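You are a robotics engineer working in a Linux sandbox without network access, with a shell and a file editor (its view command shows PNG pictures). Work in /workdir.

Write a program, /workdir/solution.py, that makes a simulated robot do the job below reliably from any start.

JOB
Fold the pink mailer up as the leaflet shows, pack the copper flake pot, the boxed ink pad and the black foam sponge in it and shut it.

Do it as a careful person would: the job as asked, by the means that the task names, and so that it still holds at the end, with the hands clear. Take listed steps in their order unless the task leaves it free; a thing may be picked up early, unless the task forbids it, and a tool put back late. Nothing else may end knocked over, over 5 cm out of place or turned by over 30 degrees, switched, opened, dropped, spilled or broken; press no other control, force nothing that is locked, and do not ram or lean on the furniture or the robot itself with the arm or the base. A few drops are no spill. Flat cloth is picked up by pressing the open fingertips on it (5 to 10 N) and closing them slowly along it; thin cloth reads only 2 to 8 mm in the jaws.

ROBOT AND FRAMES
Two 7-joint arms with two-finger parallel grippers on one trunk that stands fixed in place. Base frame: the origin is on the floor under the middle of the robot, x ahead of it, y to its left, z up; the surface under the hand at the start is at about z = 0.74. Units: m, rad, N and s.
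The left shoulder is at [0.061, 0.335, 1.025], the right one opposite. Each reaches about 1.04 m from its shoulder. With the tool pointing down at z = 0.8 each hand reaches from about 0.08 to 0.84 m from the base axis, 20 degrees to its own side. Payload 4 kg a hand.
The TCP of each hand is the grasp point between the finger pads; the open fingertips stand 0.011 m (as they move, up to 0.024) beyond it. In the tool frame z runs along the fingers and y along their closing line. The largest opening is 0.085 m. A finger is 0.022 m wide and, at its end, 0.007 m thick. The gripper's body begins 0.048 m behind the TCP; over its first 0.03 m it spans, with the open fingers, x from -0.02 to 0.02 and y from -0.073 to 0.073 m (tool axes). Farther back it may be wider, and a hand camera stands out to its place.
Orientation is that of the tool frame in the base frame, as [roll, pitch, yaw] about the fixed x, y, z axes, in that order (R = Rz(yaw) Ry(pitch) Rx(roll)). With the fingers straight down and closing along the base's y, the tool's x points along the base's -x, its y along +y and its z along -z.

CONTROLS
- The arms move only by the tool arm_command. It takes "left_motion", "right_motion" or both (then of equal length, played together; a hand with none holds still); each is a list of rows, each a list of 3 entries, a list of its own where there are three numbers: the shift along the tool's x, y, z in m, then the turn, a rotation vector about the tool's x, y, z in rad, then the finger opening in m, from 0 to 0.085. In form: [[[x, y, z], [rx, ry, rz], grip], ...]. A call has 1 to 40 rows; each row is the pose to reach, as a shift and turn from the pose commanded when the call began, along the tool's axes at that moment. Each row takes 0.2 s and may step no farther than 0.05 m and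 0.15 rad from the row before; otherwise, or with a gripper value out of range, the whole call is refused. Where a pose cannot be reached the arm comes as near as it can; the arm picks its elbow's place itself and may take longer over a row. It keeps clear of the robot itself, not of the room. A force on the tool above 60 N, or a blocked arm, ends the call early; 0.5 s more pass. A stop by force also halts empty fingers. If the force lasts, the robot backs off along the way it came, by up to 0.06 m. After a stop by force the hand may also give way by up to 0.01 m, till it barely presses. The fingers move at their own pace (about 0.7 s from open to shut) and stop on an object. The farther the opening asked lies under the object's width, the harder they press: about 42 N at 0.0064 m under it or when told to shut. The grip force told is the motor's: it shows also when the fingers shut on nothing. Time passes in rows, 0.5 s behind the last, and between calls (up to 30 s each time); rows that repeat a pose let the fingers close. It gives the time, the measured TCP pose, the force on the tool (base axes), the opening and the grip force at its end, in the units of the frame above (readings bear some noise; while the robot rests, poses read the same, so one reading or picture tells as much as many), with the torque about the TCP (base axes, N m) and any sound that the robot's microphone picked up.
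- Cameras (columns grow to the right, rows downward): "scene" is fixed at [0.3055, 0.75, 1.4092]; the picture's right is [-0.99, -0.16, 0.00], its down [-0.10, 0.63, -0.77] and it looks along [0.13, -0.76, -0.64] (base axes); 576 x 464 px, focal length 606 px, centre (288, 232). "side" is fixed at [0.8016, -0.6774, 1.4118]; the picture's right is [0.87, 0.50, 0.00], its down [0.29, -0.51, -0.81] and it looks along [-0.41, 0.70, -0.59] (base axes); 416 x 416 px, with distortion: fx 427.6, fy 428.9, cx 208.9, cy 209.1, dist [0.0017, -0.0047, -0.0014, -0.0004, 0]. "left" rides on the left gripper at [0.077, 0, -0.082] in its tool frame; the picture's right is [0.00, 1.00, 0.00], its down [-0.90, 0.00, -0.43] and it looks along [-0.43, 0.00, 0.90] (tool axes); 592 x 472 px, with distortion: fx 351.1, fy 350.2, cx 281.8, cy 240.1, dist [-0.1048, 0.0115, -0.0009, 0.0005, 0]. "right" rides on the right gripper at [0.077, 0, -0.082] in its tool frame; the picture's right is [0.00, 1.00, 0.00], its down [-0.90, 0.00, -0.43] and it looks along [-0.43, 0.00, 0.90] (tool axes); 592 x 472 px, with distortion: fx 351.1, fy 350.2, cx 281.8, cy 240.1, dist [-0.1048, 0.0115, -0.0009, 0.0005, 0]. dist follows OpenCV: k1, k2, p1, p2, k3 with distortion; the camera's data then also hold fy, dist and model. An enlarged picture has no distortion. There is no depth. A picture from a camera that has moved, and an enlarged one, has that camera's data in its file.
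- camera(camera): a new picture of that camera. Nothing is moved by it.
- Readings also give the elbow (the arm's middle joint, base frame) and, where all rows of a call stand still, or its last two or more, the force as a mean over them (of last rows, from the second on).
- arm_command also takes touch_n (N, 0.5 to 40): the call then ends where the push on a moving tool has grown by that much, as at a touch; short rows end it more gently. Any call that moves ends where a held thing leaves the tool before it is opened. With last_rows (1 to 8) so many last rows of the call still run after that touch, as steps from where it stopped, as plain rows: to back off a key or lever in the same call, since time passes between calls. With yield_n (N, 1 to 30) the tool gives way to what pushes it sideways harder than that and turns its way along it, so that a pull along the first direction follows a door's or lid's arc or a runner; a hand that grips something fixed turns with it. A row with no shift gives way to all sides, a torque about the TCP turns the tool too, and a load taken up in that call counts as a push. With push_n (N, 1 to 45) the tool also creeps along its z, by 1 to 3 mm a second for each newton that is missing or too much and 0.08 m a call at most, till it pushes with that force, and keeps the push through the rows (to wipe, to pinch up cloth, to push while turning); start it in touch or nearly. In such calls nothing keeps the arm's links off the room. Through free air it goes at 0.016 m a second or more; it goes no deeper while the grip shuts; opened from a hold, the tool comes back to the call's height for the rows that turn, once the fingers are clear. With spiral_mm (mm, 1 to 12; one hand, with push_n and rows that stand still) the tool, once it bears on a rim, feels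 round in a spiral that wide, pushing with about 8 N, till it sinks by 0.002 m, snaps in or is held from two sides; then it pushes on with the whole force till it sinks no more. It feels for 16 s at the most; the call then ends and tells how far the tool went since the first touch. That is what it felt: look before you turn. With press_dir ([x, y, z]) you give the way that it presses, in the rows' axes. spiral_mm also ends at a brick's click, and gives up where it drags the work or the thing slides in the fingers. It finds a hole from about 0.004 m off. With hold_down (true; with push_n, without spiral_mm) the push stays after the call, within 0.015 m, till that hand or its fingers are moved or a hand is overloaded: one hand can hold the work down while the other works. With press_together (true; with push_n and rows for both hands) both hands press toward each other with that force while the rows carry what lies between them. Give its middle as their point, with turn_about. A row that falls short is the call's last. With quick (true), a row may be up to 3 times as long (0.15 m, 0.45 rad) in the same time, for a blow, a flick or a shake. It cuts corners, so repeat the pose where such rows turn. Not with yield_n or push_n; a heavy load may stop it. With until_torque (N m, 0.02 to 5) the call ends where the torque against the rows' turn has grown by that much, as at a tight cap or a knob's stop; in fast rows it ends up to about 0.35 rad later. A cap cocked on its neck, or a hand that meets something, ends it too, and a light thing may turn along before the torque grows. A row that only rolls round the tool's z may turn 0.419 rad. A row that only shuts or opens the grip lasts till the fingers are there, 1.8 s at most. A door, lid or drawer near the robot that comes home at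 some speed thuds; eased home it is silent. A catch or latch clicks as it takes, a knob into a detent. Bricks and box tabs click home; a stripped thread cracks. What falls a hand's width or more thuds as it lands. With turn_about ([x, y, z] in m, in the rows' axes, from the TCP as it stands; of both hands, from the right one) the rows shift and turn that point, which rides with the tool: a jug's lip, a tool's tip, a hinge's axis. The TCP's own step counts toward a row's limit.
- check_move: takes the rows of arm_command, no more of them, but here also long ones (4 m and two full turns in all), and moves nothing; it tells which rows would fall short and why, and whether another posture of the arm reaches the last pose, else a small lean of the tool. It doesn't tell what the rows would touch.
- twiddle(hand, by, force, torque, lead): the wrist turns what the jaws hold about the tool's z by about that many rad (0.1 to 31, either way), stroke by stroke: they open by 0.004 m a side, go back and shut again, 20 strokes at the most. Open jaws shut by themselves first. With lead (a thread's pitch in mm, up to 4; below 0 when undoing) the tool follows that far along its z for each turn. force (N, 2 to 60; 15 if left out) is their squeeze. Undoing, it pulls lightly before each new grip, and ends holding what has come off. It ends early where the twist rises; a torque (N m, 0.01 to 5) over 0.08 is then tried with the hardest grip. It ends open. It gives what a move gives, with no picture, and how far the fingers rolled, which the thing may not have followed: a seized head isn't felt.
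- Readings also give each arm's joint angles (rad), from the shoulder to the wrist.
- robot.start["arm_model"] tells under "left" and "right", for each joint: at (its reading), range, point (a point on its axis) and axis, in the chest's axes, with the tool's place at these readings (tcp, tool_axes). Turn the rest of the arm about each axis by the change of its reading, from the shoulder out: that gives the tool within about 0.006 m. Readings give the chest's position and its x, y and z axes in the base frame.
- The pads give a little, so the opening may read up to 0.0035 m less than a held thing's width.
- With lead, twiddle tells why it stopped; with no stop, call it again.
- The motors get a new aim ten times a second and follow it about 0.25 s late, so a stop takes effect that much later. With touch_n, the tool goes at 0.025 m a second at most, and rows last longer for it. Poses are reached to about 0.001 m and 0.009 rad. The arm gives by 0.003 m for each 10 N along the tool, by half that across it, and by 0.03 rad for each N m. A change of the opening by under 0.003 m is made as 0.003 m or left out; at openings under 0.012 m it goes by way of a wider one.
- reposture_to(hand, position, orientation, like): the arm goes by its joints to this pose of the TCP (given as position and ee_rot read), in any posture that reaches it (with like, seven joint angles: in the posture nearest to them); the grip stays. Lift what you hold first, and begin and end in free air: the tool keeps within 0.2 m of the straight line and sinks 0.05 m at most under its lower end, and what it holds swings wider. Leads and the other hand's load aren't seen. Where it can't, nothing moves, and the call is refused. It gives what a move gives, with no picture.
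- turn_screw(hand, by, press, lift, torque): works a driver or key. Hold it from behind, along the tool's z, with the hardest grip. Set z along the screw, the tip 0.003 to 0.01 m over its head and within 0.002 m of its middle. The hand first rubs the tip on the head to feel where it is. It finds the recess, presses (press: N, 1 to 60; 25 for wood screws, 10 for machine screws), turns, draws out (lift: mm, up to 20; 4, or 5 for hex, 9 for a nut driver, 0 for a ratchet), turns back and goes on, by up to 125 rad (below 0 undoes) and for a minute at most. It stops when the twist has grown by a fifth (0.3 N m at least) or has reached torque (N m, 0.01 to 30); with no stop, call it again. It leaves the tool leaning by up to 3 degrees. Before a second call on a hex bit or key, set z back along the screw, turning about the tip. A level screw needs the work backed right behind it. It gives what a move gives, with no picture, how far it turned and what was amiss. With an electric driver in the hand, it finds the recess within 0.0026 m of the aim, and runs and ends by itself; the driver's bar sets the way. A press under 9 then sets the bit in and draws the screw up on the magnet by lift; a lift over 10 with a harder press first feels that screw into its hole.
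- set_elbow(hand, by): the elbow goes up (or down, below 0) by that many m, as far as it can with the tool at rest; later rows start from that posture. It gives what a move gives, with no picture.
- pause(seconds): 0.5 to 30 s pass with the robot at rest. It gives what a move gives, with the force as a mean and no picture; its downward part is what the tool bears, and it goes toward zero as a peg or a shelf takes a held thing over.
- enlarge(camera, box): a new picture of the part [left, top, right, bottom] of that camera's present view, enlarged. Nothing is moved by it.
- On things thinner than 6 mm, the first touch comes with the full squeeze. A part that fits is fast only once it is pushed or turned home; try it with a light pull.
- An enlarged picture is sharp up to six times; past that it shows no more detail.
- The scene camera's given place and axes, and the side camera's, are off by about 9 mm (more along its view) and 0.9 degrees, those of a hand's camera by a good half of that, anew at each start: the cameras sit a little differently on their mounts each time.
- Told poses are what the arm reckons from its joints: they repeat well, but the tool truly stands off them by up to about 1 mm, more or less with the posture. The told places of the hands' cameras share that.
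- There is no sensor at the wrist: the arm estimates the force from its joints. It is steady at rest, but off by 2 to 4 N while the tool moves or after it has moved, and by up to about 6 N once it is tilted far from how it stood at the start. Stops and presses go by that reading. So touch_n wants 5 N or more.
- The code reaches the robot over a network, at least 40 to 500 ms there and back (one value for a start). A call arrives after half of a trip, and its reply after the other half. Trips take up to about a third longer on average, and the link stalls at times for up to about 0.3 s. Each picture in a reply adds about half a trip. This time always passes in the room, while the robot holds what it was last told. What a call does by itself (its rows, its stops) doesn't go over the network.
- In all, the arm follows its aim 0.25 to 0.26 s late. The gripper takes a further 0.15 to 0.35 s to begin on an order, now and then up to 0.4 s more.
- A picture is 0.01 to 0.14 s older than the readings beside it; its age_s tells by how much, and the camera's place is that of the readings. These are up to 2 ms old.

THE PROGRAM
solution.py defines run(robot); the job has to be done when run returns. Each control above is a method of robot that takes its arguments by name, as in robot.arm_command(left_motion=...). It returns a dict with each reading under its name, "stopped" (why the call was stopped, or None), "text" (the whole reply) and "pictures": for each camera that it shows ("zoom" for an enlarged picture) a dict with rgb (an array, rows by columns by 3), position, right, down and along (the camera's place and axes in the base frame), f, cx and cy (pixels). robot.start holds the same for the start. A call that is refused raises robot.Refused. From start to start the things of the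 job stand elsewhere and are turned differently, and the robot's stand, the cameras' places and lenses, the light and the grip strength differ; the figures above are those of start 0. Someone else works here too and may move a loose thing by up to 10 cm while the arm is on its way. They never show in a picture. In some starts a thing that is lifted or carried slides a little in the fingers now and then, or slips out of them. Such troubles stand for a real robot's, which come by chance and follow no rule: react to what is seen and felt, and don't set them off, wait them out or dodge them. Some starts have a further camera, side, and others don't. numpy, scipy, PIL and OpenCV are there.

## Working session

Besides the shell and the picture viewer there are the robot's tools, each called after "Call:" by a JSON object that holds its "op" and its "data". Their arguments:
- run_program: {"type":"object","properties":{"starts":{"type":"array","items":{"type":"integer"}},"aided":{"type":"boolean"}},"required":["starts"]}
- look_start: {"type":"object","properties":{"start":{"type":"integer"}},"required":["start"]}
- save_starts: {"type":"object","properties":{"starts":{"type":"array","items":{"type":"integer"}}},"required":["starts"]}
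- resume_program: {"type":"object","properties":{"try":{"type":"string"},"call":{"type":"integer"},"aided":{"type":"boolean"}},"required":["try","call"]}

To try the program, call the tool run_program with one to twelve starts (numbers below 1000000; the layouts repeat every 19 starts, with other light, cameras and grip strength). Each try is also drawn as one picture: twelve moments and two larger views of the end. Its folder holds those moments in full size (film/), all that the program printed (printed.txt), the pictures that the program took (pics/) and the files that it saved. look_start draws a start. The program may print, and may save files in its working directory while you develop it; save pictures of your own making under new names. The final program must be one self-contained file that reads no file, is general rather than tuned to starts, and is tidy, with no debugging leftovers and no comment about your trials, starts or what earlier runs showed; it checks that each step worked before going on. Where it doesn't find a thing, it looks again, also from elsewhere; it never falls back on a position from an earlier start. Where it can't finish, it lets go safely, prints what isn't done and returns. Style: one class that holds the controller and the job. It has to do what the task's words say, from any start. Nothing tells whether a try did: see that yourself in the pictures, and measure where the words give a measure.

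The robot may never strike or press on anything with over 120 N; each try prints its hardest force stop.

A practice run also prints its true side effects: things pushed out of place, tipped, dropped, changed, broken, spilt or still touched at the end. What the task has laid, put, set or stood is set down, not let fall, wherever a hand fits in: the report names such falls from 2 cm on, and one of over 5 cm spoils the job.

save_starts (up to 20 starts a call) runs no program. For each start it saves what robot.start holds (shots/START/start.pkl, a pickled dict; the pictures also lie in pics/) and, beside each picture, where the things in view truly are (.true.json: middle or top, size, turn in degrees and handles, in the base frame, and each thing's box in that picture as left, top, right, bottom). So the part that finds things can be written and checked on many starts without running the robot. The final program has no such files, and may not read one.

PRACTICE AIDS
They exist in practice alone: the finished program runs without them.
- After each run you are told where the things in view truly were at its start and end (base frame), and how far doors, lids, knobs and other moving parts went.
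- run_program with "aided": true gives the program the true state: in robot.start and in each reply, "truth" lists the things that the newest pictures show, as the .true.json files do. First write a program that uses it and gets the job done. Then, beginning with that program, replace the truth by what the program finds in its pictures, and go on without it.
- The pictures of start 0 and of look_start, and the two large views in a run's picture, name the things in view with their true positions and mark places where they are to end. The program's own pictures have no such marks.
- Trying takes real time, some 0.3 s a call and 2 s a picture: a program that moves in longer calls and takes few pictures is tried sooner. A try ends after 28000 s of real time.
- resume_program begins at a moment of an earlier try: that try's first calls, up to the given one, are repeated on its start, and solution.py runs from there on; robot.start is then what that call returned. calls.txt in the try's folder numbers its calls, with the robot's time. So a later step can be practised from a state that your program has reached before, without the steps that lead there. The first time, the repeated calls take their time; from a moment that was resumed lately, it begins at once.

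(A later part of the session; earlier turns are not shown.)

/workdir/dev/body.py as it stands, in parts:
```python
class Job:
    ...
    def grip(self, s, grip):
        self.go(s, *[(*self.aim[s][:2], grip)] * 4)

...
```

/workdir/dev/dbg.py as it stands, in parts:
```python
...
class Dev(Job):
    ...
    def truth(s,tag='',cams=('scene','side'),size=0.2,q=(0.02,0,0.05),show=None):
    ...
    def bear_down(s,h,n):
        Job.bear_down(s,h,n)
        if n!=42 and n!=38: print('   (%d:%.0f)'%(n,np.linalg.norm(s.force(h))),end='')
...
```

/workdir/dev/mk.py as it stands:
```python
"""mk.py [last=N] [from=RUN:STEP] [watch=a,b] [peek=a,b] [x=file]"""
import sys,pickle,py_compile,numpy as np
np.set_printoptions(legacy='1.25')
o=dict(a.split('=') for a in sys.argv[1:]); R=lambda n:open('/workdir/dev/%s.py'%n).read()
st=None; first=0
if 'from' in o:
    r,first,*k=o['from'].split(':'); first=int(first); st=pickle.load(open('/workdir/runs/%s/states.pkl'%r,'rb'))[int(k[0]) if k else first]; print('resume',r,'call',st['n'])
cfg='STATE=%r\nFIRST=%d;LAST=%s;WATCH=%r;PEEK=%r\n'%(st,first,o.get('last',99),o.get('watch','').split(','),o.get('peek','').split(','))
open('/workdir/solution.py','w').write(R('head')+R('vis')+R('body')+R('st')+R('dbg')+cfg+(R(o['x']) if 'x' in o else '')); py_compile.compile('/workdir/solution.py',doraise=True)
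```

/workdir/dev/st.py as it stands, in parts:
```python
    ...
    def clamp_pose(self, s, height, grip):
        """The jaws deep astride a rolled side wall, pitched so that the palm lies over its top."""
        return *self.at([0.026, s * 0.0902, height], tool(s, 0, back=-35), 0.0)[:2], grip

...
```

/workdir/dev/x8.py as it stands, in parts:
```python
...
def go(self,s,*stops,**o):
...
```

```bash
cd /workdir && cat dev/vis.py; cat dev/dbg.py; echo ------; cat dev/x7.py; echo -----; cat dev/x8.py; cat dev/lg.sh
```

```text
SLABS = {name: A([[u, v, z] for z in (0, CARD) for u, v in panel[3]]) for name, panel in PANELS.items()}
SLAB_STARTS = np.cumsum([0] + [len(slab) for slab in SLABS.values()])


def mailer_corners(x, y, heading, folds):
    """The corners of all panels in the base frame, panel after panel."""
    frames = {name: panel_frame(name, folds) for name in SLABS}
    corners = np.vstack([slab @ frames[name][0].T + frames[name][1] for name, slab in SLABS.items()])
    return corners @ rot("z", heading).T + [x, y, TABLE]


def read_picture(picture):
    """A hand camera's picture, undistorted, as brightness and pinkness measured against the table's."""
    lens = A([[picture["f"], 0, picture["cx"]], [0, picture.get("fy", picture["f"]), picture["cy"]], [0, 0, 1]])
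    rgb = cv2.undistort(picture["rgb"].astype(np.float32), lens, A(picture.get("dist", np.zeros(5)), float))
    red, green, blue = np.log(cv2.GaussianBlur(rgb, (0, 0), 0.8) + 8).transpose(2, 0, 1)
    row, column = np.indices(red.shape)
    clear = (row - lens[1, 2]) / lens[1, 1] - 0.1 < 0.7 * np.maximum(np.abs(column - lens[0, 2]) / lens[0, 0] - 0.16, 0)
    light = (red + green + blue) / 3
    table = clear & (np.abs(red - green) < 0.2) & (light >= np.percentile(light[clear], 90) - 0.6)
    if not table.any():
        table = clear
    redness, yellowness, light = (layer - np.median(layer[table]) for layer in (red - green, green - blue, light))
    pink = np.minimum(redness, redness - yellowness)
    votes = (np.where(pink > 0.17, 1, -1) * (clear & (light > -1.2))).astype(np.float32)[::2, ::2].copy()
    return {"pink": pink, "votes": votes, "tint": np.hypot(redness, yellowness), "light": light,
            "clear": clear.astype(np.float32), "lens": lens, "place": A(picture["position"], float),
            "axes": np.c_[picture["right"], picture["down"], picture["along"]]}


def remounted(view, mount):
    """The view with its camera shifted and turned on its mount."""
    return dict(view, place=view["place"] + view["axes"] @ mount[:3], axes=view["axes"] @ cv2.Rodrigues(mount[3:])[0])


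def project(view, points):
    rays = (points - view["place"]) @ view["axes"]
    return rays[..., :2] / np.maximum(rays[..., 2:], 1e-3) * np.diag(view["lens"])[:2] + view["lens"][:2, 2]


def sample(view, layer, pixels):
    return cv2.remap(view[layer], pixels.astype(np.float32), None, cv2.INTER_LINEAR)


def plan(view, layer, corner, shape, cell, height=0.0):
    """A layer of the view laid out on a level plane; rows run along x from corner, columns along y."""
    grid = np.moveaxis(np.indices(shape), 0, -1) * cell + corner
    return sample(view, layer, project(view, np.dstack([grid, np.full(shape, TABLE + height)])))


def outline_points(pixels):
    """Points on the outline of the projected mailer: the two corners each lies between, how far along, its normal."""
    hulls = [first + cv2.convexHull(pixels[first:end].astype(np.float32), returnPoints=False).ravel()
             for first, end in zip(SLAB_STARTS, SLAB_STARTS[1:])]
    start, end = np.concatenate(hulls), np.concatenate([np.roll(hull, -1) for hull in hulls])
    span = pixels[end] - pixels[start]
    length = np.linalg.norm(span, axis=1) + 1e-9
    normal = span[:, ::-1] * [1, -1] / length[:, None]
    counts = np.minimum(length / 6, 60).astype(int)
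    edge = np.repeat(np.arange(len(start)), counts)
    share = np.concatenate([(np.arange(count) + 0.5) / max(count, 1) for count in counts])
    points = pixels[start[edge]] + share[:, None] * span[edge]
    free = np.ones(len(edge), bool)
    for gap in (0.3, 5):
        outside = (points + gap * normal[edge]) @ normal.T - (pixels[start] * normal).sum(1)
        free &= np.maximum.reduceat(outside, np.cumsum([0] + [len(hull) for hull in hulls[:-1]]), axis=1).min(1) > 0
    return start[edge[free]], end[edge[free]], share[free, None], normal[edge[free]]


def match_outline(view, corners, reach):
    """Pair the mailer's expected outline with the nearest pink edges, up to reach pixels away.

    Gives a function that tells how far a changed view and corners miss those edges, and how many points should have been seen.
    """
    start, end, share, normal = outline_points(project(view, corners))
    points = project(view, corners[start] + share * (corners[end] - corners[start]))
    offsets = np.arange(-reach - 3, reach + 4)
    rays = points[:, None] + offsets[:, None] * normal[:, None]
    pink, light, clear = (sample(view, layer, rays) for layer in ("pink", "light", "clear"))
    pink, usable = np.clip(pink, 0, 0.45), (clear > 0.99) & (light > -1.0)
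    inner, outer = (pink[:, :-6] + pink[:, 1:-5] + pink[:, 2:-4]) / 3, (pink[:, 4:-2] + pink[:, 5:-1] + pink[:, 6:]) / 3
    step, usable = inner - outer, usable[:, 6:] & (clear[:, :-6] > 0.99)
    merit = np.where(usable & (step > 0.14) & (outer < 0.16), step - 0.1 * np.abs(offsets[3:-3]) / reach, -1)
    row, best = np.arange(len(points)), merit[:, 1:-1].argmax(1) + 1
    before, peak, after = (step[row, best + k] for k in (-1, 0, 1))
    shift = best - reach + np.clip((after - before) / (2 * np.maximum(2 * peak - before - after, 1e-3)), -1, 1)
    found = merit[row, best] > 0

    def misses(view, moved):
        pixels = project(view, moved[start] + share * (moved[end] - moved[start]))
        return (((pixels - points) * normal).sum(1) - shift)[found]

    return misses, np.count_nonzero(usable[:, reach] | found)


def fit_outline(scene, values, spreads, reaches):
    """Adjust values until the outlines that scene(values) gives, as views and corners, lie on the pink edges.

    Gives the values and the share of the outline that was met.
    """
    guess = A(values, float)
    offsets = np.zeros(len(guess))
    for reach in reaches:
        matches = [match_outline(view, corners, reach) for view, corners in scene(guess + offsets * spreads)]
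        scale = max(0.7, reach / 5)

        def errors(offsets):
            seen = scene(guess + offsets * spreads)
            miss = np.concatenate([match[0](view, corners) for match, (view, corners) in zip(matches, seen)])
            return np.r_[0.4 * np.sign(miss) * np.sqrt(np.log1p((miss / scale) ** 2)), offsets]

        offsets = least_squares(errors, offsets, max_nfev=4).x
    values = guess + offsets * spreads
    met = sum(np.count_nonzero(np.abs(match[0](*seen)) < 2.5) for match, seen in zip(matches, scene(values)))
    return values, met / max(sum(match[1] for match in matches), 60)


def search_mailer(views, near, folds, headings):
    """The place and heading in which the mailer, so folded, covers most pink and least else."""
    cell, half, corner, shape = 0.006, 70, A([0.1, -0.5]), (130, 167)
    maps = [(np.where(plan(view, "pink", *frame) > 0.17, 1, -1) * plan(view, "clear", *frame)).astype(np.float32)
            for view in views for frame in [(corner - half * cell, np.add(shape, 2 * half), cell)]]
    best = (-np.inf,)
    for heading in headings:
        corners, scores = mailer_corners(*near, heading, folds), 0
        for view, seen in zip(views, maps):
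            rays = corners - view["place"]
            shadow = view["place"][:2] + rays[:, :2] * (TABLE - view["place"][2]) / np.minimum(rays[:, 2:], -0.05)
            cells = np.round((shadow - near) / cell + half).astype(np.int32)[:, ::-1]
            template = np.zeros((2 * half + 1,) * 2, np.float32)
            for first, end in zip(SLAB_STARTS, SLAB_STARTS[1:]):
                cv2.fillConvexPoly(template, cv2.convexHull(cells[first:end].copy()), 1.0)
            scores = scores + cv2.matchTemplate(seen, template, cv2.TM_CCORR)
        best = max(best, (scores.max(), *(corner + cell * A(np.unravel_index(scores.argmax(), shape))), heading))
    return best[1:]


def coverage(views, place, folds):
    """How much more pink than else the mailer, so placed and folded, covers in the views, in square centimetres."""
    corners, total = mailer_corners(*place, folds), 0.0
    for view in views:
        pixels, mask = np.round(project(view, corners) * 8).astype(np.int32), np.zeros_like(view["votes"])
        for first, end in zip(SLAB_STARTS, SLAB_STARTS[1:]):
            cv2.fillConvexPoly(mask, cv2.convexHull(pixels[first:end]), 1.0, shift=4)
        total += np.vdot(mask, view["votes"]) * (200 * np.linalg.norm(view["place"] - corners[0]) / view["lens"][0, 0]) ** 2
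    return total


def better_folds(views, place, folds):
    """The folds with every crease changed that, at quite another angle, covers clearly more of the pink."""
    choices = [{name: angle} for name in ("lid", "tuck", ("wing", LEFT), ("wing", RIGHT)) for angle in range(0, 101, 10)]
    sides = [(90, 89, 91)] + [(outer, *curl) for outer in range(0, 76, 15) for curl in ((0, 0), (40, 70))]
    choices += [{("outer", s): outer, ("top", s): top, ("inner", s): inner} for s in HAND for outer, top, inner in sides]
    for _ in range(3):
        changes = [(coverage(views, place, {**folds, **change}), change) for change in choices]
        covered, change = max(changes, key=lambda pair: pair[0])
        if covered < coverage(views, place, folds) + 10:
            break
        folds = {**folds, **change}
    return folds


def find_things(view):
    """The small things that stand free in a view: kind, middle, direction of the longer side, size."""
    cell = 0.002 * (view["place"][2] - TABLE)
    corner, shape = view["place"][:2] - 450 * cell, (900, 900)
    light, pink, tint, clear = (plan(view, layer, corner, shape, cell, 0.015) for layer in ("light", "pink", "tint", "clear"))
    card = cv2.dilate(cv2.morphologyEx((pink > 0.14).astype(np.uint8), cv2.MORPH_OPEN, np.ones((15, 15))), np.ones((9, 9))) > 0
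    ground = card | ((tint < 0.2) & (light > -0.8))
    shade = np.clip(np.exp(cv2.GaussianBlur(light, (0, 0), 0.8)) * 150, 0, 255).astype(np.uint8)
    marks = ((cv2.Canny(shade, 22, 45, L2gradient=True) > 0) | (light < -1.1)) & ~card & (cv2.erode(clear, np.ones((9, 9))) > 0.99)
    marks = cv2.morphologyEx(marks.astype(np.uint8), cv2.MORPH_CLOSE, np.ones((7, 7)))
    things = []
    for contour in cv2.findContours(marks, cv2.RETR_LIST, cv2.CHAIN_APPROX_SIMPLE)[0]:
        hull = cv2.convexHull(contour)
        middle, size, angle = cv2.minAreaRect((hull[:, 0, ::-1] * cell).astype(np.float32))
        width, length = sorted(size)
        if cv2.contourArea(contour, True) > 0 or width < 0.015 or not 0.028 < length < 0.072:
            continue
        body = cv2.fillConvexPoly(np.zeros_like(marks), hull, 1)
        around = cv2.dilate(body, np.ones((21, 21))) > body
        inside = body > 0
        if clear[around].min() < 0.99 or ground[around].mean() < 0.7 or card[inside].mean() > 0.4:
            continue
        dark = np.mean(light[inside] < -0.9)
        if dark < 0.15 and width < 0.021:
            continue
        kind = INK_PAD if dark < 0.15 else SPONGE if length > 1.45 * width else POT
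        things.append({"kind": kind, "middle": corner + middle, "angle": angle + 90 * (size[1] > size[0]),
                       "width": width, "length": length})
    return things


def free_table(views, place):
    """Whether some view shows bare table all round a place."""
    for view in views:
        light, tint, clear = (plan(view, layer, place - 0.06, (30, 30), 0.004) for layer in ("light", "tint", "clear"))
        if clear.min() > 0.99 and tint.max() < 0.18 and light.min() > -0.7 and np.ptp(light) < 0.35:
            return True
    return False


import pickle,time
from PIL import Image
SHORT={'front wall':'F','back wall':'B','lid':'lid','tuck flap':'tuck','left lid wing':'Lw','right lid wing':'Rw','left front ear':'Lfe','right front ear':'Rfe','left back ear':'Lbe','right back ear':'Rbe','left outer wall':'Lo','left wall top':'Lt','left inner wall':'Li','right outer wall':'Ro','right wall top':'Rt','right inner wall':'Ri'}
KEY={'F':'front','B':'back','lid':'lid','tuck':'tuck'}
for _S,_s in(('L',1),('R',-1)):
    for _a,_b in(('w','wing'),('fe','front ear'),('be','back ear'),('o','outer'),('t','top'),('i','inner')): KEY[_S+_a]=(_b,_s)
YEK={v:k for k,v in KEY.items()}
QUIET=('side88','side180','ear','back','picked','set','deep')
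def f3(v,k=1000,d=0): return '['+' '.join('%.*f'%(d,x*k) for x in v)+']'
class _R:
    def __init__(s,r): s._r=r; s.start=r.start; s.Refused=r.Refused; s.n=0; s.T={}; s.fresh={}; s.pics=[]; s.loud=False
    def __getattr__(s,k):
        f=getattr(s._r,k)
        def g(**kw):
            r=f(**kw); s.n+=1
            t={t['name']:t for t in r.get('truth') or []}
            if k=='camera':
                s.T.update(t); s.fresh.update(t)
                if kw['camera'] in('left','right'): p=dict(r['pictures'][kw['camera']]); p['rgb']=cv2.imencode('.png',np.ascontiguousarray(p['rgb']))[1]; s.pics.append((s.n,kw['camera'],p,t))
            elif k!='enlarge': s.fresh={}
            for l in r['text'].split('\n')*(k!='check_move' or s.loud):
                if any(w in l for w in('sound','heard','click','thud','micro','out of reach','short','keeps clear','stopped')): print('   >>',s.n,l[:130].replace('; the commanded pose is now the measured one',''))
            return r
        return g
class Dev(Job):
    def __init__(s,robot,n0=0):
        r=_R(robot); r.n=n0
        if 'left_position' not in r.start: r.start=r.pause(seconds=0.5)
        Job.__init__(s,r); s.shots=[]; s.cams={}; s.states={}; s.watch=(); s.peek=(); s.fits=[]; s.k=max(FIRST,1)-1
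    def steps(s): return list(Job.steps(s))[max(FIRST,1)-1:LAST]
    def survey(s):
        if not FIRST: Job.survey(s)
    def angles(s): return {SHORT[k[12:]]:t['now'] for k,t in s.robot.fresh.items() if 'now' in t and k[12:] in SHORT}
    def truth(s,tag='',cams=('scene','side'),size=0.2,q=(0.02,0,0.05),show=None):
        for cam in cams:
            try: c=s.robot.camera(camera=cam)['pictures'][cam]
            except s.robot.Refused: continue
            if cam==show:
                d=s.origin+s.axes@A(q)-c['position']; z=d@c['along']; x=c['cx']+c['f']*(d@c['right'])/z; y=c['cy']+c['f']*(d@c['down'])/z; w=c['f']*size/z
                H,Wd=c['rgb'].shape[:2]
                im=s.robot.enlarge(camera=cam,box=[int(max(0,x-w)),int(max(0,y-w*.8)),int(min(Wd,x+w)),int(min(H,y+w*.8))])['pictures']['zoom']['rgb']
                s.shot(im,tag)
        m=s.robot.fresh.get('pink mailer')
        print('  #%d'%s.robot.n,tag,' '.join('%s=%.0f'%kv for kv in sorted(s.angles().items()) if abs(kv[1])>1.5),(f3(s.axes.T@(A(m['centre'])-s.origin)),round((m['yaw']+270-s.heading)%360-180),m['tilt']) if m else '')
    def shot(s,im,tag):
        im=cv2.resize(np.ascontiguousarray(im),(480,384),interpolation=cv2.INTER_AREA); cv2.putText(im,tag,(5,20),0,0.7,(255,255,0),2); s.shots.append(im)
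    def where(s,h):
        p,R=s.measured(h); return s.axes.T@(p+R@A([0,0,finger_length(s.aim[h][2])])-s.origin)
    def rep(s,tag,*hs):
        print('  ',tag,'#%d'%s.robot.n,*['%s%s e%s F%s g%.1f'%(HAND[k][0],f3(s.where(k)),f3(s.axes.T@(s.measured(k)[0]-s.aim[k][0])),f3(s.axes.T@s.force(k),1),s.opening(k)*1000) for k in hs or HAND])
    def note(s,tag,*a):
        if tag in('survey','locate'):
            met,v=a[:2]; m=s.robot.fresh.get('pink mailer') or s.robot.T.get('pink mailer'); an=s.angles(); o=''
            if m: o='err%s %.1f'%(f3(v[:2]-m['centre'][:2],d=1),(v[2]-m['yaw']+90)%360-180)
            if tag=='locate':
                o+=' '+' '.join('%s=%.0f%s'%(YEK[k],x,'/%.0f'%an[YEK[k]] if abs(an.get(YEK[k],x)-x)>1.5 else '' if YEK[k] in an or not m else '?') for k,x in zip(s.folds,v[3:]) if abs(x-s.folds[k])>3 or abs(an.get(YEK[k],x)-x)>4)
                s.fits.append((s.robot.n,v,s.folds,met))
            print('  ',tag,'#%d met %.2f at%s %.0f'%(s.robot.n,met,f3(v[:2]),v[2]),o)
        elif tag=='thing':
            t=a[0]
            if not t: print('   thing none')
            else:
                T=s.robot.fresh.get(t['kind']); e=T and t['middle']-T['centre'][:2]
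                if T is None or np.abs(e).max()>0.0035: print('   thing',t['kind'][:5],f3(t['middle']),f3([t['width'],t['length']]),T and f3(e))
        elif tag=='step': s.k+=1; s.states[s.k]=s.state(); print('%d %s #%d t=%.0f'%(s.k,a[0],s.robot.n,s.reply['clock']))
        elif tag=='again': s.truth('again',show='scene')
        elif tag=='abort': s.truth('abort',show='side'); s.truth('abort',cams=('scene',),show='scene')
        elif tag=='plan': print('   plan #%d'%s.robot.n,*a)
        elif tag=='contents':
            print('   contents',a[1].sum(),*[(k[:5],f3(s.axes.T@(A(t['centre'])-s.origin))) for k,t in s.robot.fresh.items() if k in GOODS])
        else:
            if tag not in QUIET: s.rep(tag,*a)
            if tag in s.watch: s.truth(tag,show='side')
            elif tag in s.peek: s.truth(tag)
    def bear_down(s,h,n):
        Job.bear_down(s,h,n)
        if n!=42 and n!=38: print('   (%d:%.0f)'%(n,np.linalg.norm(s.force(h))),end='')
    def state(s): return dict(n=s.robot.n,packed=s.packed.copy(),floor=np.argwhere(s.floor[::5,::5]).tolist(),origin=list(s.origin),heading=float(s.heading),folds={k:float(v) for k,v in s.folds.items()},mounts={k:list(map(float,v)) for k,v in s.mounts.items()},
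        goods={k:dict(t,middle=list(map(float,t['middle']))) for k,t in s.goods.items()},aim={h:(p.tolist(),R.tolist(),float(g)) for h,(p,R,g) in s.aim.items()})
    def load(s,d):
        s.packed=d.get('packed',set())
        for i,j in d.get('floor',[]): s.floor[5*i:5*i+5,5*j:5*j+5]=1
        s.origin=A(d['origin']); s.heading=d['heading']; s.folds=d['folds']; s.mounts={k:A(v) for k,v in d['mounts'].items()}
        s.goods={k:dict(t,middle=A(t['middle'])) for k,t in d['goods'].items()}; s.aim={h:(A(p),A(R),g) for h,(p,R,g) in d['aim'].items()}
    def save(s):
        pickle.dump(s.states,open('states.pkl','wb')); pickle.dump((s.robot.pics,s.fits,s.mounts),open('pics.pkl','wb'))
        for k in range(0,len(s.shots),12):
            S=s.shots[k:k+12]; c=min(len(S),4 if len(S)>6 else 3); Wd=np.zeros((384*((len(S)+c-1)//c),480*c,3),np.uint8)
            for j,im in enumerate(S): Wd[j//c*384:j//c*384+384,j%c*480:j%c*480+480]=im
            Image.fromarray(Wd).save('sheet%d.jpg'%(k//12),quality=88)
def run(robot):
    import sys; out=sys.stdout; sys.stdout=open('log.txt','w',buffering=1)
    b=Dev(robot,STATE['n'] if STATE else 0); b.watch=WATCH; b.peek=PEEK
    if STATE: b.load(STATE)
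    try: b.run(); b.states[b.k+1]=b.state()
    finally:
        b.save(); sys.stdout.close(); sys.stdout=out; L=open('log.txt').read().split('\n'); print(sum('again' in l for l in L),'again;',L[-2][:70])
------
_once=[1]
def press_tabs(self,s):
    if _once: _once.pop(); self.grip(s,0.003); self.clicks=1
    else: Job.press_tabs(self,s)
Dev.press_tabs=press_tabs
-----
_go=Job.go; _n=[0]
def go(self,s,*stops,**o):
    if o.get('pace')==0.05 and len(stops)>5:
        _n[0]+=1
        for a,b in ((0,5),(5,7),(7,8),(8,10)):
            _go(self,s,*stops[a:b],**o); self.rep('st%d'%b,s); self.truth('st%d'%b,show='side' if _n[0]==2 else None,size=0.13,q=(0,0,0.08))
            if _n[0]==1 and b==5:
                _go(self,s,self.raised(self.aim[s],0.06),step=0.01); self.truth('free')
                def push(l):
                    f,sh=panel_frame('lid',{'back':89,'lid':l}); return self.at(f@[0.2,0.03,0]+sh+[0.004,0,0.002],tool(s,270),0.0)
                _go(self,s,self.raised(push(0),0.1),*[push(l) for l in range(0,87,7)],self.raised(push(86),0.1),step=0.02); self.ease_off(-s)
                raise RuntimeError('forced miss')
        return True
    return _go(self,s,*stops,**o)
Dev.go=go
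#!/bin/bash
# lg.sh RUN : compact view of troubles in each start's log
for d in /workdir/runs/$1_start*; do echo "== $(basename $d)"; python3 - $d/log.txt <<'P'
import sys,re
L=open(sys.argv[1]).read().split('\n'); step=''; shown=None; out=[]
for k,l in enumerate(L):
    if re.match(r'\d+ ',l): step=l; continue
    m=re.search(r'met ([\d.]+)',l)
    if '(28:' in l or (re.search(r'^ +\(\d\d:',l)):
        f=re.findall(r'\(\d\d:(\d+)\)',l); out.append('[%s%s]'%(','.join(f),' click' if 'click' in l else '')); continue
    if 'click' in l: out.append('[click]'); continue
    if 'again' in l or 'While' in l or 'Stopped' in l or 'abort' in l or 'thud' in l or 'force' in l or (m and float(m[1])<0.75) or 'thing none' in l or 'out of reach' in l and 'row 1 (' not in l:
        if shown!=step: print(' ',step); shown=step
        print('  ',re.sub(r'\s+',' ',l)[:170])
print('  ',*out,L[-2][:40] if len(L)>1 else '',step[-8:])
P
done
```

```bash
cd /workdir && cat > dev/x9.py <<'E'
_once=[1]
def press_tabs(self,s):
    if _once:
        _once.pop(); self.grip(s,0.003); self.grip(s,0.0075); self.go(s,self.clamp_pose(s,0.005,0.0075),step=0.003); self.bear_down(s,30); self.truth('first'); self.go(s,self.clamp_pose(s,0.017,0.0075),step=0.01)
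    else: Job.press_tabs(self,s)
Dev.press_tabs=press_tabs
E
python3 dev/mk.py from=057_start7:10 last=11 peek=prop x=x9
```

```text
resume 057_start7 call 212
```

Call:
{"op": "resume_program", "data": {"try": "057_start7", "call": 212, "aided": true}}

```text
start 7: the program ran to its end; ended at 565 s after 73 calls; force stops 0; side effects: none; picture: runs/068_start7/film.png
truly, at the start (base frame, m): pink mailer middle [0.531, -0.001, 0.741], turned 111.0 degrees; copper flake pot middle [0.393, 0.274, 0.756], turned -165.0 degrees; pink mailer inside top [0.528, -0.002, 0.743], turned 111.0 degrees; boxed ink pad middle [0.404, -0.306, 0.751], turned -76.0 degrees; black foam sponge middle [0.489, -0.265, 0.749]; pink mailer right inner wall middle [0.463, 0.181, 0.741], turned to 0.0 degrees (shut 90.0, open 0.0); pink mailer right wall top middle [0.475, 0.149, 0.741], turned to 0.0 degrees (shut 90.0, open 0.0); pink mailer right outer wall middle [0.487, 0.116, 0.741], turned to -0.0 degrees (shut 90.0, open 0.0); pink mailer right front ear middle [0.572, 0.137, 0.741], turned to -0.0 degrees (shut 90.0, open 0.0); pink mailer right back ear middle [0.41, 0.076, 0.741], turned to 0.0 degrees (shut 90.0, open 0.0); pink mailer front wall middle [0.613, 0.03, 0.741], turned to 0.0 degrees (shut 90.0, open 0.0); pink mailer left lid wing middle [0.405, -0.161, 0.741], turned to 0.0 degrees (shut 90.0, open 0.0); pink mailer left back ear middle [0.491, -0.139, 0.741], turned to 0.0 degrees (shut 90.0, open 0.0); pink mailer left inner wall middle [0.6, -0.182, 0.741], turned to 0.0 degrees (shut 90.0, open 0.0); pink mailer left wall top middle [0.588, -0.15, 0.741], turned to 0.0 degrees (shut 90.0, open 0.0); pink mailer back wall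 middle [0.449, -0.032, 0.741], turned to -0.0 degrees (shut 90.0, open 0.0)
truly, at the end (base frame, m): pink mailer middle [0.495, -0.002, 0.741], turned -90.0 degrees; copper flake pot middle [0.38, 0.417, 0.756], turned -165.0 degrees; pink mailer inside top [0.499, -0.002, 0.743], turned -90.0 degrees; boxed ink pad middle [0.38, -0.422, 0.751], turned -76.0 degrees; black foam sponge middle [0.5, -0.443, 0.749]; pink mailer right lid wing middle [0.55, -0.107, 0.86], turned to -1.0 degrees (shut 90.0, open 0.0); pink mailer left lid wing middle [0.551, 0.103, 0.86], turned to -0.9 degrees (shut 90.0, open 0.0); pink mailer right wall top middle [0.495, -0.092, 0.804], turned to 92.3 degrees (shut 90.0, open 0.0); pink mailer left wall top middle [0.496, 0.089, 0.804], turned to 92.3 degrees (shut 90.0, open 0.0); pink mailer right front ear middle [0.463, -0.092, 0.772], turned to 89.5 degrees (shut 90.0, open 0.0); pink mailer right outer wall middle [0.495, -0.095, 0.773], turned to 89.6 degrees (shut 90.0, open 0.0); pink mailer left outer wall middle [0.496, 0.092, 0.773], turned to 89.6 degrees (shut 90.0, open 0.0); pink mailer right inner wall middle [0.495, -0.088, 0.773], turned to 87.0 degrees (shut 90.0, open 0.0); pink mailer left inner wall middle [0.496, 0.085, 0.773], turned to 87.1 degrees (shut 90.0, open 0.0); pink mailer right back ear middle [0.526, -0.092, 0.771], turned to 89.5 degrees (shut 90.0, open 0.0); pink mailer left back ear middle [0.527, 0.088, 0.771], turned to 89.5 degrees (shut 90.0, open 0.0)
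truly, parts that move: pink mailer right inner wall turns from 90 (shut) to 0 (open) degrees: 0 at the start, 0 to 123.7 on the way, 87 at the end; pink mailer right wall top turns from 90 (shut) to 0 (open) degrees: 0 at the start, 0 to 93.5 on the way, 92.3 at the end; pink mailer right outer wall turns from 90 (shut) to 0 (open) degrees: -0 at the start, -0 to 94.6 on the way, 89.6 at the end; pink mailer right front ear turns from 90 (shut) to 0 (open) degrees: -0 at the start, -0 to 110.3 on the way, 89.5 at the end; pink mailer right back ear turns from 90 (shut) to 0 (open) degrees: 0 at the start, 0 to 121.8 on the way, 89.5 at the end; pink mailer front wall turns from 90 (shut) to 0 (open) degrees: 0 at the start, 0 to 89.4 on the way, 89.4 at the end; pink mailer left lid wing turns from 90 (shut) to 0 (open) degrees: 0 at the start, -2.3 to 0.4 on the way, -0.9 at the end; pink mailer left back ear turns from 90 (shut) to 0 (open) degrees: 0 at the start, 0 to 90.3 on the way, 89.5 at the end
0 again; The mailer is folded, packed and shut.
```

```bash
cd /workdir && cat runs/068_start7/log.txt | cut -c1-260
```

```text
10 roll the right side wall #212 t=417
   (30:29)  #230 first B=91 F=80 Lw=-2 Rbe=90 Rfe=90 Ri=123 Ro=90 Rt=54 Rw=-2 ('[11 -2 2]', 1, 0)
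   prop #236 l[-51 -30 52] e[-10 0 -0] F[-11 2 2] g0.0
  #238 prop B=91 F=81 Lbe=88 Lfe=88 Rbe=90 Rfe=90 Ri=119 Ro=90 Rt=60 ('[28 -5 2]', -4, 1)
   (37:35)   >> 246 heard: click, click
   (44:42)   seat #250 r[27 -88 11] e[1 2 22] F[-7 -4 41] g10.0
   locate #258 met 0.96 at[494 0] 0 err[-0.1 0.4] 0.2 F=91? B=91? Lfe=92/88 Rfe=94/90 Ro=90 Rt=89/92 Ri=91/87
11 roll the left side wall #259 t=507
   >> 273 heard: click, click
   (37:35)   seat #276 l[27 88 12] e[1 -2 17] F[-4 2 33] g9.6
   locate #284 met 0.99 at[496 -1] 0 err[0.9 0.6] 0.1 Lo=89 Lt=89/92 Li=91/87 Rfe=94/90
The mailer is folded, packed and shut.
```

```bash
cd /workdir && python3 dev/mk.py
```

```text
(no output)
```

Call:
{"op": "run_program", "data": {"starts": [19,20,21,22,23,26,27,29,31,33,34,36], "aided": true}}

```text
start 19: the program ran to its end; ended at 812 s after 367 calls; force stops 0; side effects: none; picture: runs/069_start19/film.png
truly, at the start (base frame, m): pink mailer middle [0.384, -0.021, 0.741], turned -110.0 degrees; copper flake pot middle [0.349, 0.314, 0.756], turned 162.0 degrees; pink mailer inside top [0.388, -0.022, 0.743], turned -110.0 degrees; boxed ink pad middle [0.294, -0.332, 0.751], turned 137.0 degrees; black foam sponge middle [0.456, -0.274, 0.749]; pink mailer right lid wing middle [0.512, -0.179, 0.741], turned to 0.0 degrees (shut 90.0, open 0.0); pink mailer right back ear middle [0.426, -0.158, 0.741], turned to 0.0 degrees (shut 90.0, open 0.0); pink mailer left back ear middle [0.505, 0.058, 0.741], turned to 0.0 degrees (shut 90.0, open 0.0); pink mailer left lid wing middle [0.584, 0.018, 0.741], turned to 0.0 degrees (shut 90.0, open 0.0); pink mailer left wall top middle [0.439, 0.13, 0.741], turned to 0.0 degrees (shut 90.0, open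 0.0); pink mailer left outer wall middle [0.427, 0.097, 0.741], turned to -0.0 degrees (shut 90.0, open 0.0); pink mailer left inner wall middle [0.451, 0.162, 0.741], turned to 0.0 degrees (shut 90.0, open 0.0); pink mailer right wall top middle [0.329, -0.171, 0.741], turned to 0.0 degrees (shut 90.0, open 0.0); pink mailer right inner wall middle [0.317, -0.203, 0.741], turned to 0.0 degrees (shut 90.0, open 0.0); pink mailer lid middle [0.548, -0.08, 0.741], turned to -0.0 degrees (shut 90.0, open 0.0); pink mailer right outer wall middle [0.341, -0.138, 0.741], turned to -0.0 degrees (shut 90.0, open 0.0)
truly, at the end (base frame, m): pink mailer middle [0.492, 0.011, 0.741], turned -90.0 degrees; copper flake pot middle [0.513, 0.032, 0.759], turned 89.0 degrees; pink mailer inside top [0.496, 0.011, 0.743], turned -90.0 degrees; boxed ink pad middle [0.463, 0.02, 0.754], turned -178.0 degrees; black foam sponge middle [0.513, -0.022, 0.752]; pink mailer left wall top middle [0.491, 0.101, 0.804], turned to 92.9 degrees (shut 90.0, open 0.0); pink mailer left front ear middle [0.459, 0.101, 0.772], turned to 89.5 degrees (shut 90.0, open 0.0); pink mailer right wall top middle [0.492, -0.079, 0.804], turned to 90.9 degrees (shut 90.0, open 0.0); pink mailer left outer wall middle [0.491, 0.105, 0.773], turned to 89.6 degrees (shut 90.0, open 0.0); pink mailer left inner wall middle [0.491, 0.098, 0.773], turned to 86.4 degrees (shut 90.0, open 0.0); pink mailer left lid wing middle [0.492, 0.091, 0.779], turned to 94.9 degrees (shut 90.0, open 0.0); pink mailer left back ear middle [0.522, 0.102, 0.771], turned to 89.5 degrees (shut 90.0, open 0.0); pink mailer right front ear middle [0.46, -0.079, 0.772], turned to 89.5 degrees (shut 90.0, open 0.0); pink mailer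 right outer wall middle [0.492, -0.082, 0.773], turned to 89.6 degrees (shut 90.0, open 0.0); pink mailer right inner wall middle [0.492, -0.075, 0.773], turned to 88.4 degrees (shut 90.0, open 0.0); pink mailer right lid wing middle [0.493, -0.069, 0.779], turned to 94.9 degrees (shut 90.0, open 0.0)
truly, parts that move: pink mailer right lid wing turns from 90 (shut) to 0 (open) degrees: 0 at the start, -1.6 to 172 on the way, 94.9 at the end; pink mailer right back ear turns from 90 (shut) to 0 (open) degrees: 0 at the start, -0.5 to 172 on the way, 89.5 at the end; pink mailer left back ear turns from 90 (shut) to 0 (open) degrees: 0 at the start, -1.4 to 172 on the way, 89.5 at the end; pink mailer left lid wing turns from 90 (shut) to 0 (open) degrees: 0 at the start, -0.5 to 172 on the way, 94.9 at the end; pink mailer left wall top turns from 90 (shut) to 0 (open) degrees: 0 at the start, 0 to 98.9 on the way, 92.9 at the end; pink mailer left outer wall turns from 90 (shut) to 0 (open) degrees: -0 at the start, -0 to 90.4 on the way, 89.6 at the end; pink mailer left inner wall turns from 90 (shut) to 0 (open) degrees: 0 at the start, 0 to 108.2 on the way, 86.4 at the end; pink mailer right wall top turns from 90 (shut) to 0 (open) degrees: 0 at the start, 0 to 92.7 on the way, 90.9 at the end
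0 again; The mailer is folded, packed and shut.

start 20: the program ran to its end; ended at 846 s after 372 calls; force stops 0; side effects: none; picture: runs/069_start20/film.png
truly, at the start (base frame, m): pink mailer middle [0.463, 0.064, 0.741], turned -85.0 degrees; copper flake pot middle [0.45, 0.391, 0.756], turned -172.0 degrees; pink mailer inside top [0.467, 0.065, 0.743], turned -85.0 degrees; boxed ink pad middle [0.396, -0.232, 0.751], turned 68.0 degrees; black foam sponge middle [0.531, -0.199, 0.749]; pink mailer right inner wall middle [0.479, -0.129, 0.741], turned to 0.0 degrees (shut 90.0, open 0.0); pink mailer right wall top middle [0.476, -0.095, 0.741], turned to 0.0 degrees (shut 90.0, open 0.0); pink mailer right outer wall middle [0.474, -0.06, 0.741], turned to -0.0 degrees (shut 90.0, open 0.0); pink mailer right back ear middle [0.559, -0.043, 0.741], turned to 0.0 degrees (shut 90.0, open 0.0); pink mailer right front ear middle [0.386, -0.057, 0.741], turned to -0.0 degrees (shut 90.0, open 0.0); pink mailer left inner wall middle [0.447, 0.258, 0.741], turned to 0.0 degrees (shut 90.0, open 0.0); pink mailer left wall top middle [0.45, 0.224, 0.741], turned to 0.0 degrees (shut 90.0, open 0.0); pink mailer right lid wing middle [0.646, -0.026, 0.741], turned to 0.0 degrees (shut 90.0, open 0.0); pink mailer left outer wall middle [0.452, 0.189, 0.741], turned to -0.0 degrees (shut 90.0, open 0.0); pink mailer left back ear middle [0.54, 0.186, 0.741], turned to 0.0 degrees (shut 90.0, open 0.0); pink mailer left front ear middle [0.367, 0.172, 0.741], turned to -0.0 degrees (shut 90.0, open 0.0)
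truly, at the end (base frame, m): pink mailer middle [0.496, 0.003, 0.741], turned -90.0 degrees; copper flake pot middle [0.517, 0.027, 0.759], turned 174.0 degrees; pink mailer inside top [0.5, 0.003, 0.743], turned -90.0 degrees; black foam sponge middle [0.52, -0.028, 0.752]; pink mailer left wall top middle [0.496, 0.093, 0.804], turned to 92.0 degrees (shut 90.0, open 0.0); pink mailer right wall top middle [0.496, -0.088, 0.804], turned to 92.9 degrees (shut 90.0, open 0.0); pink mailer left front ear middle [0.464, 0.093, 0.772], turned to 89.5 degrees (shut 90.0, open 0.0); pink mailer left outer wall middle [0.496, 0.096, 0.773], turned to 89.6 degrees (shut 90.0, open 0.0); pink mailer right front ear middle [0.464, -0.087, 0.772], turned to 89.5 degrees (shut 90.0, open 0.0); pink mailer right outer wall middle [0.496, -0.091, 0.773], turned to 89.6 degrees (shut 90.0, open 0.0); pink mailer left lid wing middle [0.496, 0.082, 0.781], turned to 95.7 degrees (shut 90.0, open 0.0); pink mailer left inner wall middle [0.496, 0.089, 0.773], turned to 87.3 degrees (shut 90.0, open 0.0); pink mailer right lid wing middle [0.496, -0.077, 0.781], turned to 95.5 degrees (shut 90.0, open 0.0); pink mailer right inner wall middle [0.496, -0.084, 0.773], turned to 86.4 degrees (shut 90.0, open 0.0); pink mailer left back ear middle [0.527, 0.093, 0.771], turned to 89.5 degrees (shut 90.0, open 0.0); pink mailer right back ear middle [0.527, -0.087, 0.771], turned to 89.5 degrees (shut 90.0, open 0.0)
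truly, parts that move: pink mailer right inner wall turns from 90 (shut) to 0 (open) degrees: 0 at the start, 0 to 121.4 on the way, 86.4 at the end; pink mailer right wall top turns from 90 (shut) to 0 (open) degrees: 0 at the start, 0 to 94.2 on the way, 92.9 at the end; pink mailer right outer wall turns from 90 (shut) to 0 (open) degrees: -0 at the start, -0 to 94.1 on the way, 89.6 at the end; pink mailer right back ear turns from 90 (shut) to 0 (open) degrees: 0 at the start, -0.4 to 172 on the way, 89.5 at the end; pink mailer right front ear turns from 90 (shut) to 0 (open) degrees: -0 at the start, -34.2 to 172 on the way, 89.5 at the end; pink mailer left inner wall turns from 90 (shut) to 0 (open) degrees: 0 at the start, 0 to 107.2 on the way, 87.3 at the end; pink mailer left wall top turns from 90 (shut) to 0 (open) degrees: 0 at the start, 0 to 98.1 on the way, 92 at the end; pink mailer right lid wing turns from 90 (shut) to 0 (open) degrees: 0 at the start, -1 to 172 on the way, 95.5 at the end
0 again; The mailer is folded, packed and shut.

start 21: the program ran to its end; ended at 843 s after 383 calls; force stops 0; side effects: none; picture: runs/069_start21/film.png
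truly, at the start (base frame, m): pink mailer middle [0.55, -0.003, 0.741], turned -101.0 degrees; copper flake pot middle [0.427, 0.214, 0.756], turned -142.0 degrees; pink mailer inside top [0.554, -0.004, 0.743], turned -101.0 degrees; boxed ink pad middle [0.495, -0.313, 0.751], turned -121.0 degrees; black foam sponge middle [0.571, -0.321, 0.749]; pink mailer left front ear middle [0.486, 0.126, 0.741], turned to -0.0 degrees (shut 90.0, open 0.0); pink mailer left wall top middle [0.58, 0.154, 0.741], turned to 0.0 degrees (shut 90.0, open 0.0); pink mailer left inner wall middle [0.586, 0.188, 0.741], turned to 0.0 degrees (shut 90.0, open 0.0); pink mailer left outer wall middle [0.573, 0.12, 0.741], turned to -0.0 degrees (shut 90.0, open 0.0); pink mailer left back ear middle [0.656, 0.094, 0.741], turned to 0.0 degrees (shut 90.0, open 0.0); pink mailer right inner wall middle [0.513, -0.194, 0.741], turned to 0.0 degrees (shut 90.0, open 0.0); pink mailer front wall middle [0.464, 0.014, 0.741], turned to 0.0 degrees (shut 90.0, open 0.0); pink mailer right wall top middle [0.52, -0.16, 0.741], turned to 0.0 degrees (shut 90.0, open 0.0); pink mailer right outer wall middle [0.526, -0.126, 0.741], turned to -0.0 degrees (shut 90.0, open 0.0); pink mailer right front ear middle [0.443, -0.1, 0.741], turned to -0.0 degrees (shut 90.0, open 0.0); pink mailer back wall middle [0.636, -0.019, 0.741], turned to -0.0 degrees (shut 90.0, open 0.0)
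truly, at the end (base frame, m): pink mailer middle [0.496, 0.005, 0.741], turned -89.0 degrees; copper flake pot middle [0.521, 0.029, 0.759], turned -179.0 degrees; pink mailer inside top [0.5, 0.005, 0.743], turned -89.0 degrees; boxed ink pad middle [0.47, 0.016, 0.754], turned -89.0 degrees; black foam sponge middle [0.522, -0.026, 0.752]; pink mailer left wall top middle [0.495, 0.095, 0.804], turned to 92.2 degrees (shut 90.0, open 0.0); pink mailer right wall top middle [0.497, -0.085, 0.804], turned to 93.6 degrees (shut 90.0, open 0.0); pink mailer left front ear middle [0.463, 0.095, 0.772], turned to 89.5 degrees (shut 90.0, open 0.0); pink mailer left outer wall middle [0.495, 0.098, 0.773], turned to 89.6 degrees (shut 90.0, open 0.0); pink mailer left lid wing middle [0.495, 0.085, 0.781], turned to 94.7 degrees (shut 90.0, open 0.0); pink mailer left inner wall middle [0.495, 0.091, 0.773], turned to 87.1 degrees (shut 90.0, open 0.0); pink mailer right front ear middle [0.465, -0.085, 0.772], turned to 89.5 degrees (shut 90.0, open 0.0); pink mailer right outer wall middle [0.497, -0.089, 0.773], turned to 89.6 degrees (shut 90.0, open 0.0); pink mailer left back ear middle [0.526, 0.095, 0.771], turned to 89.5 degrees (shut 90.0, open 0.0); pink mailer right inner wall middle [0.497, -0.081, 0.773], turned to 85.8 degrees (shut 90.0, open 0.0); pink mailer right lid wing middle [0.497, -0.075, 0.78], turned to 94.7 degrees (shut 90.0, open 0.0)
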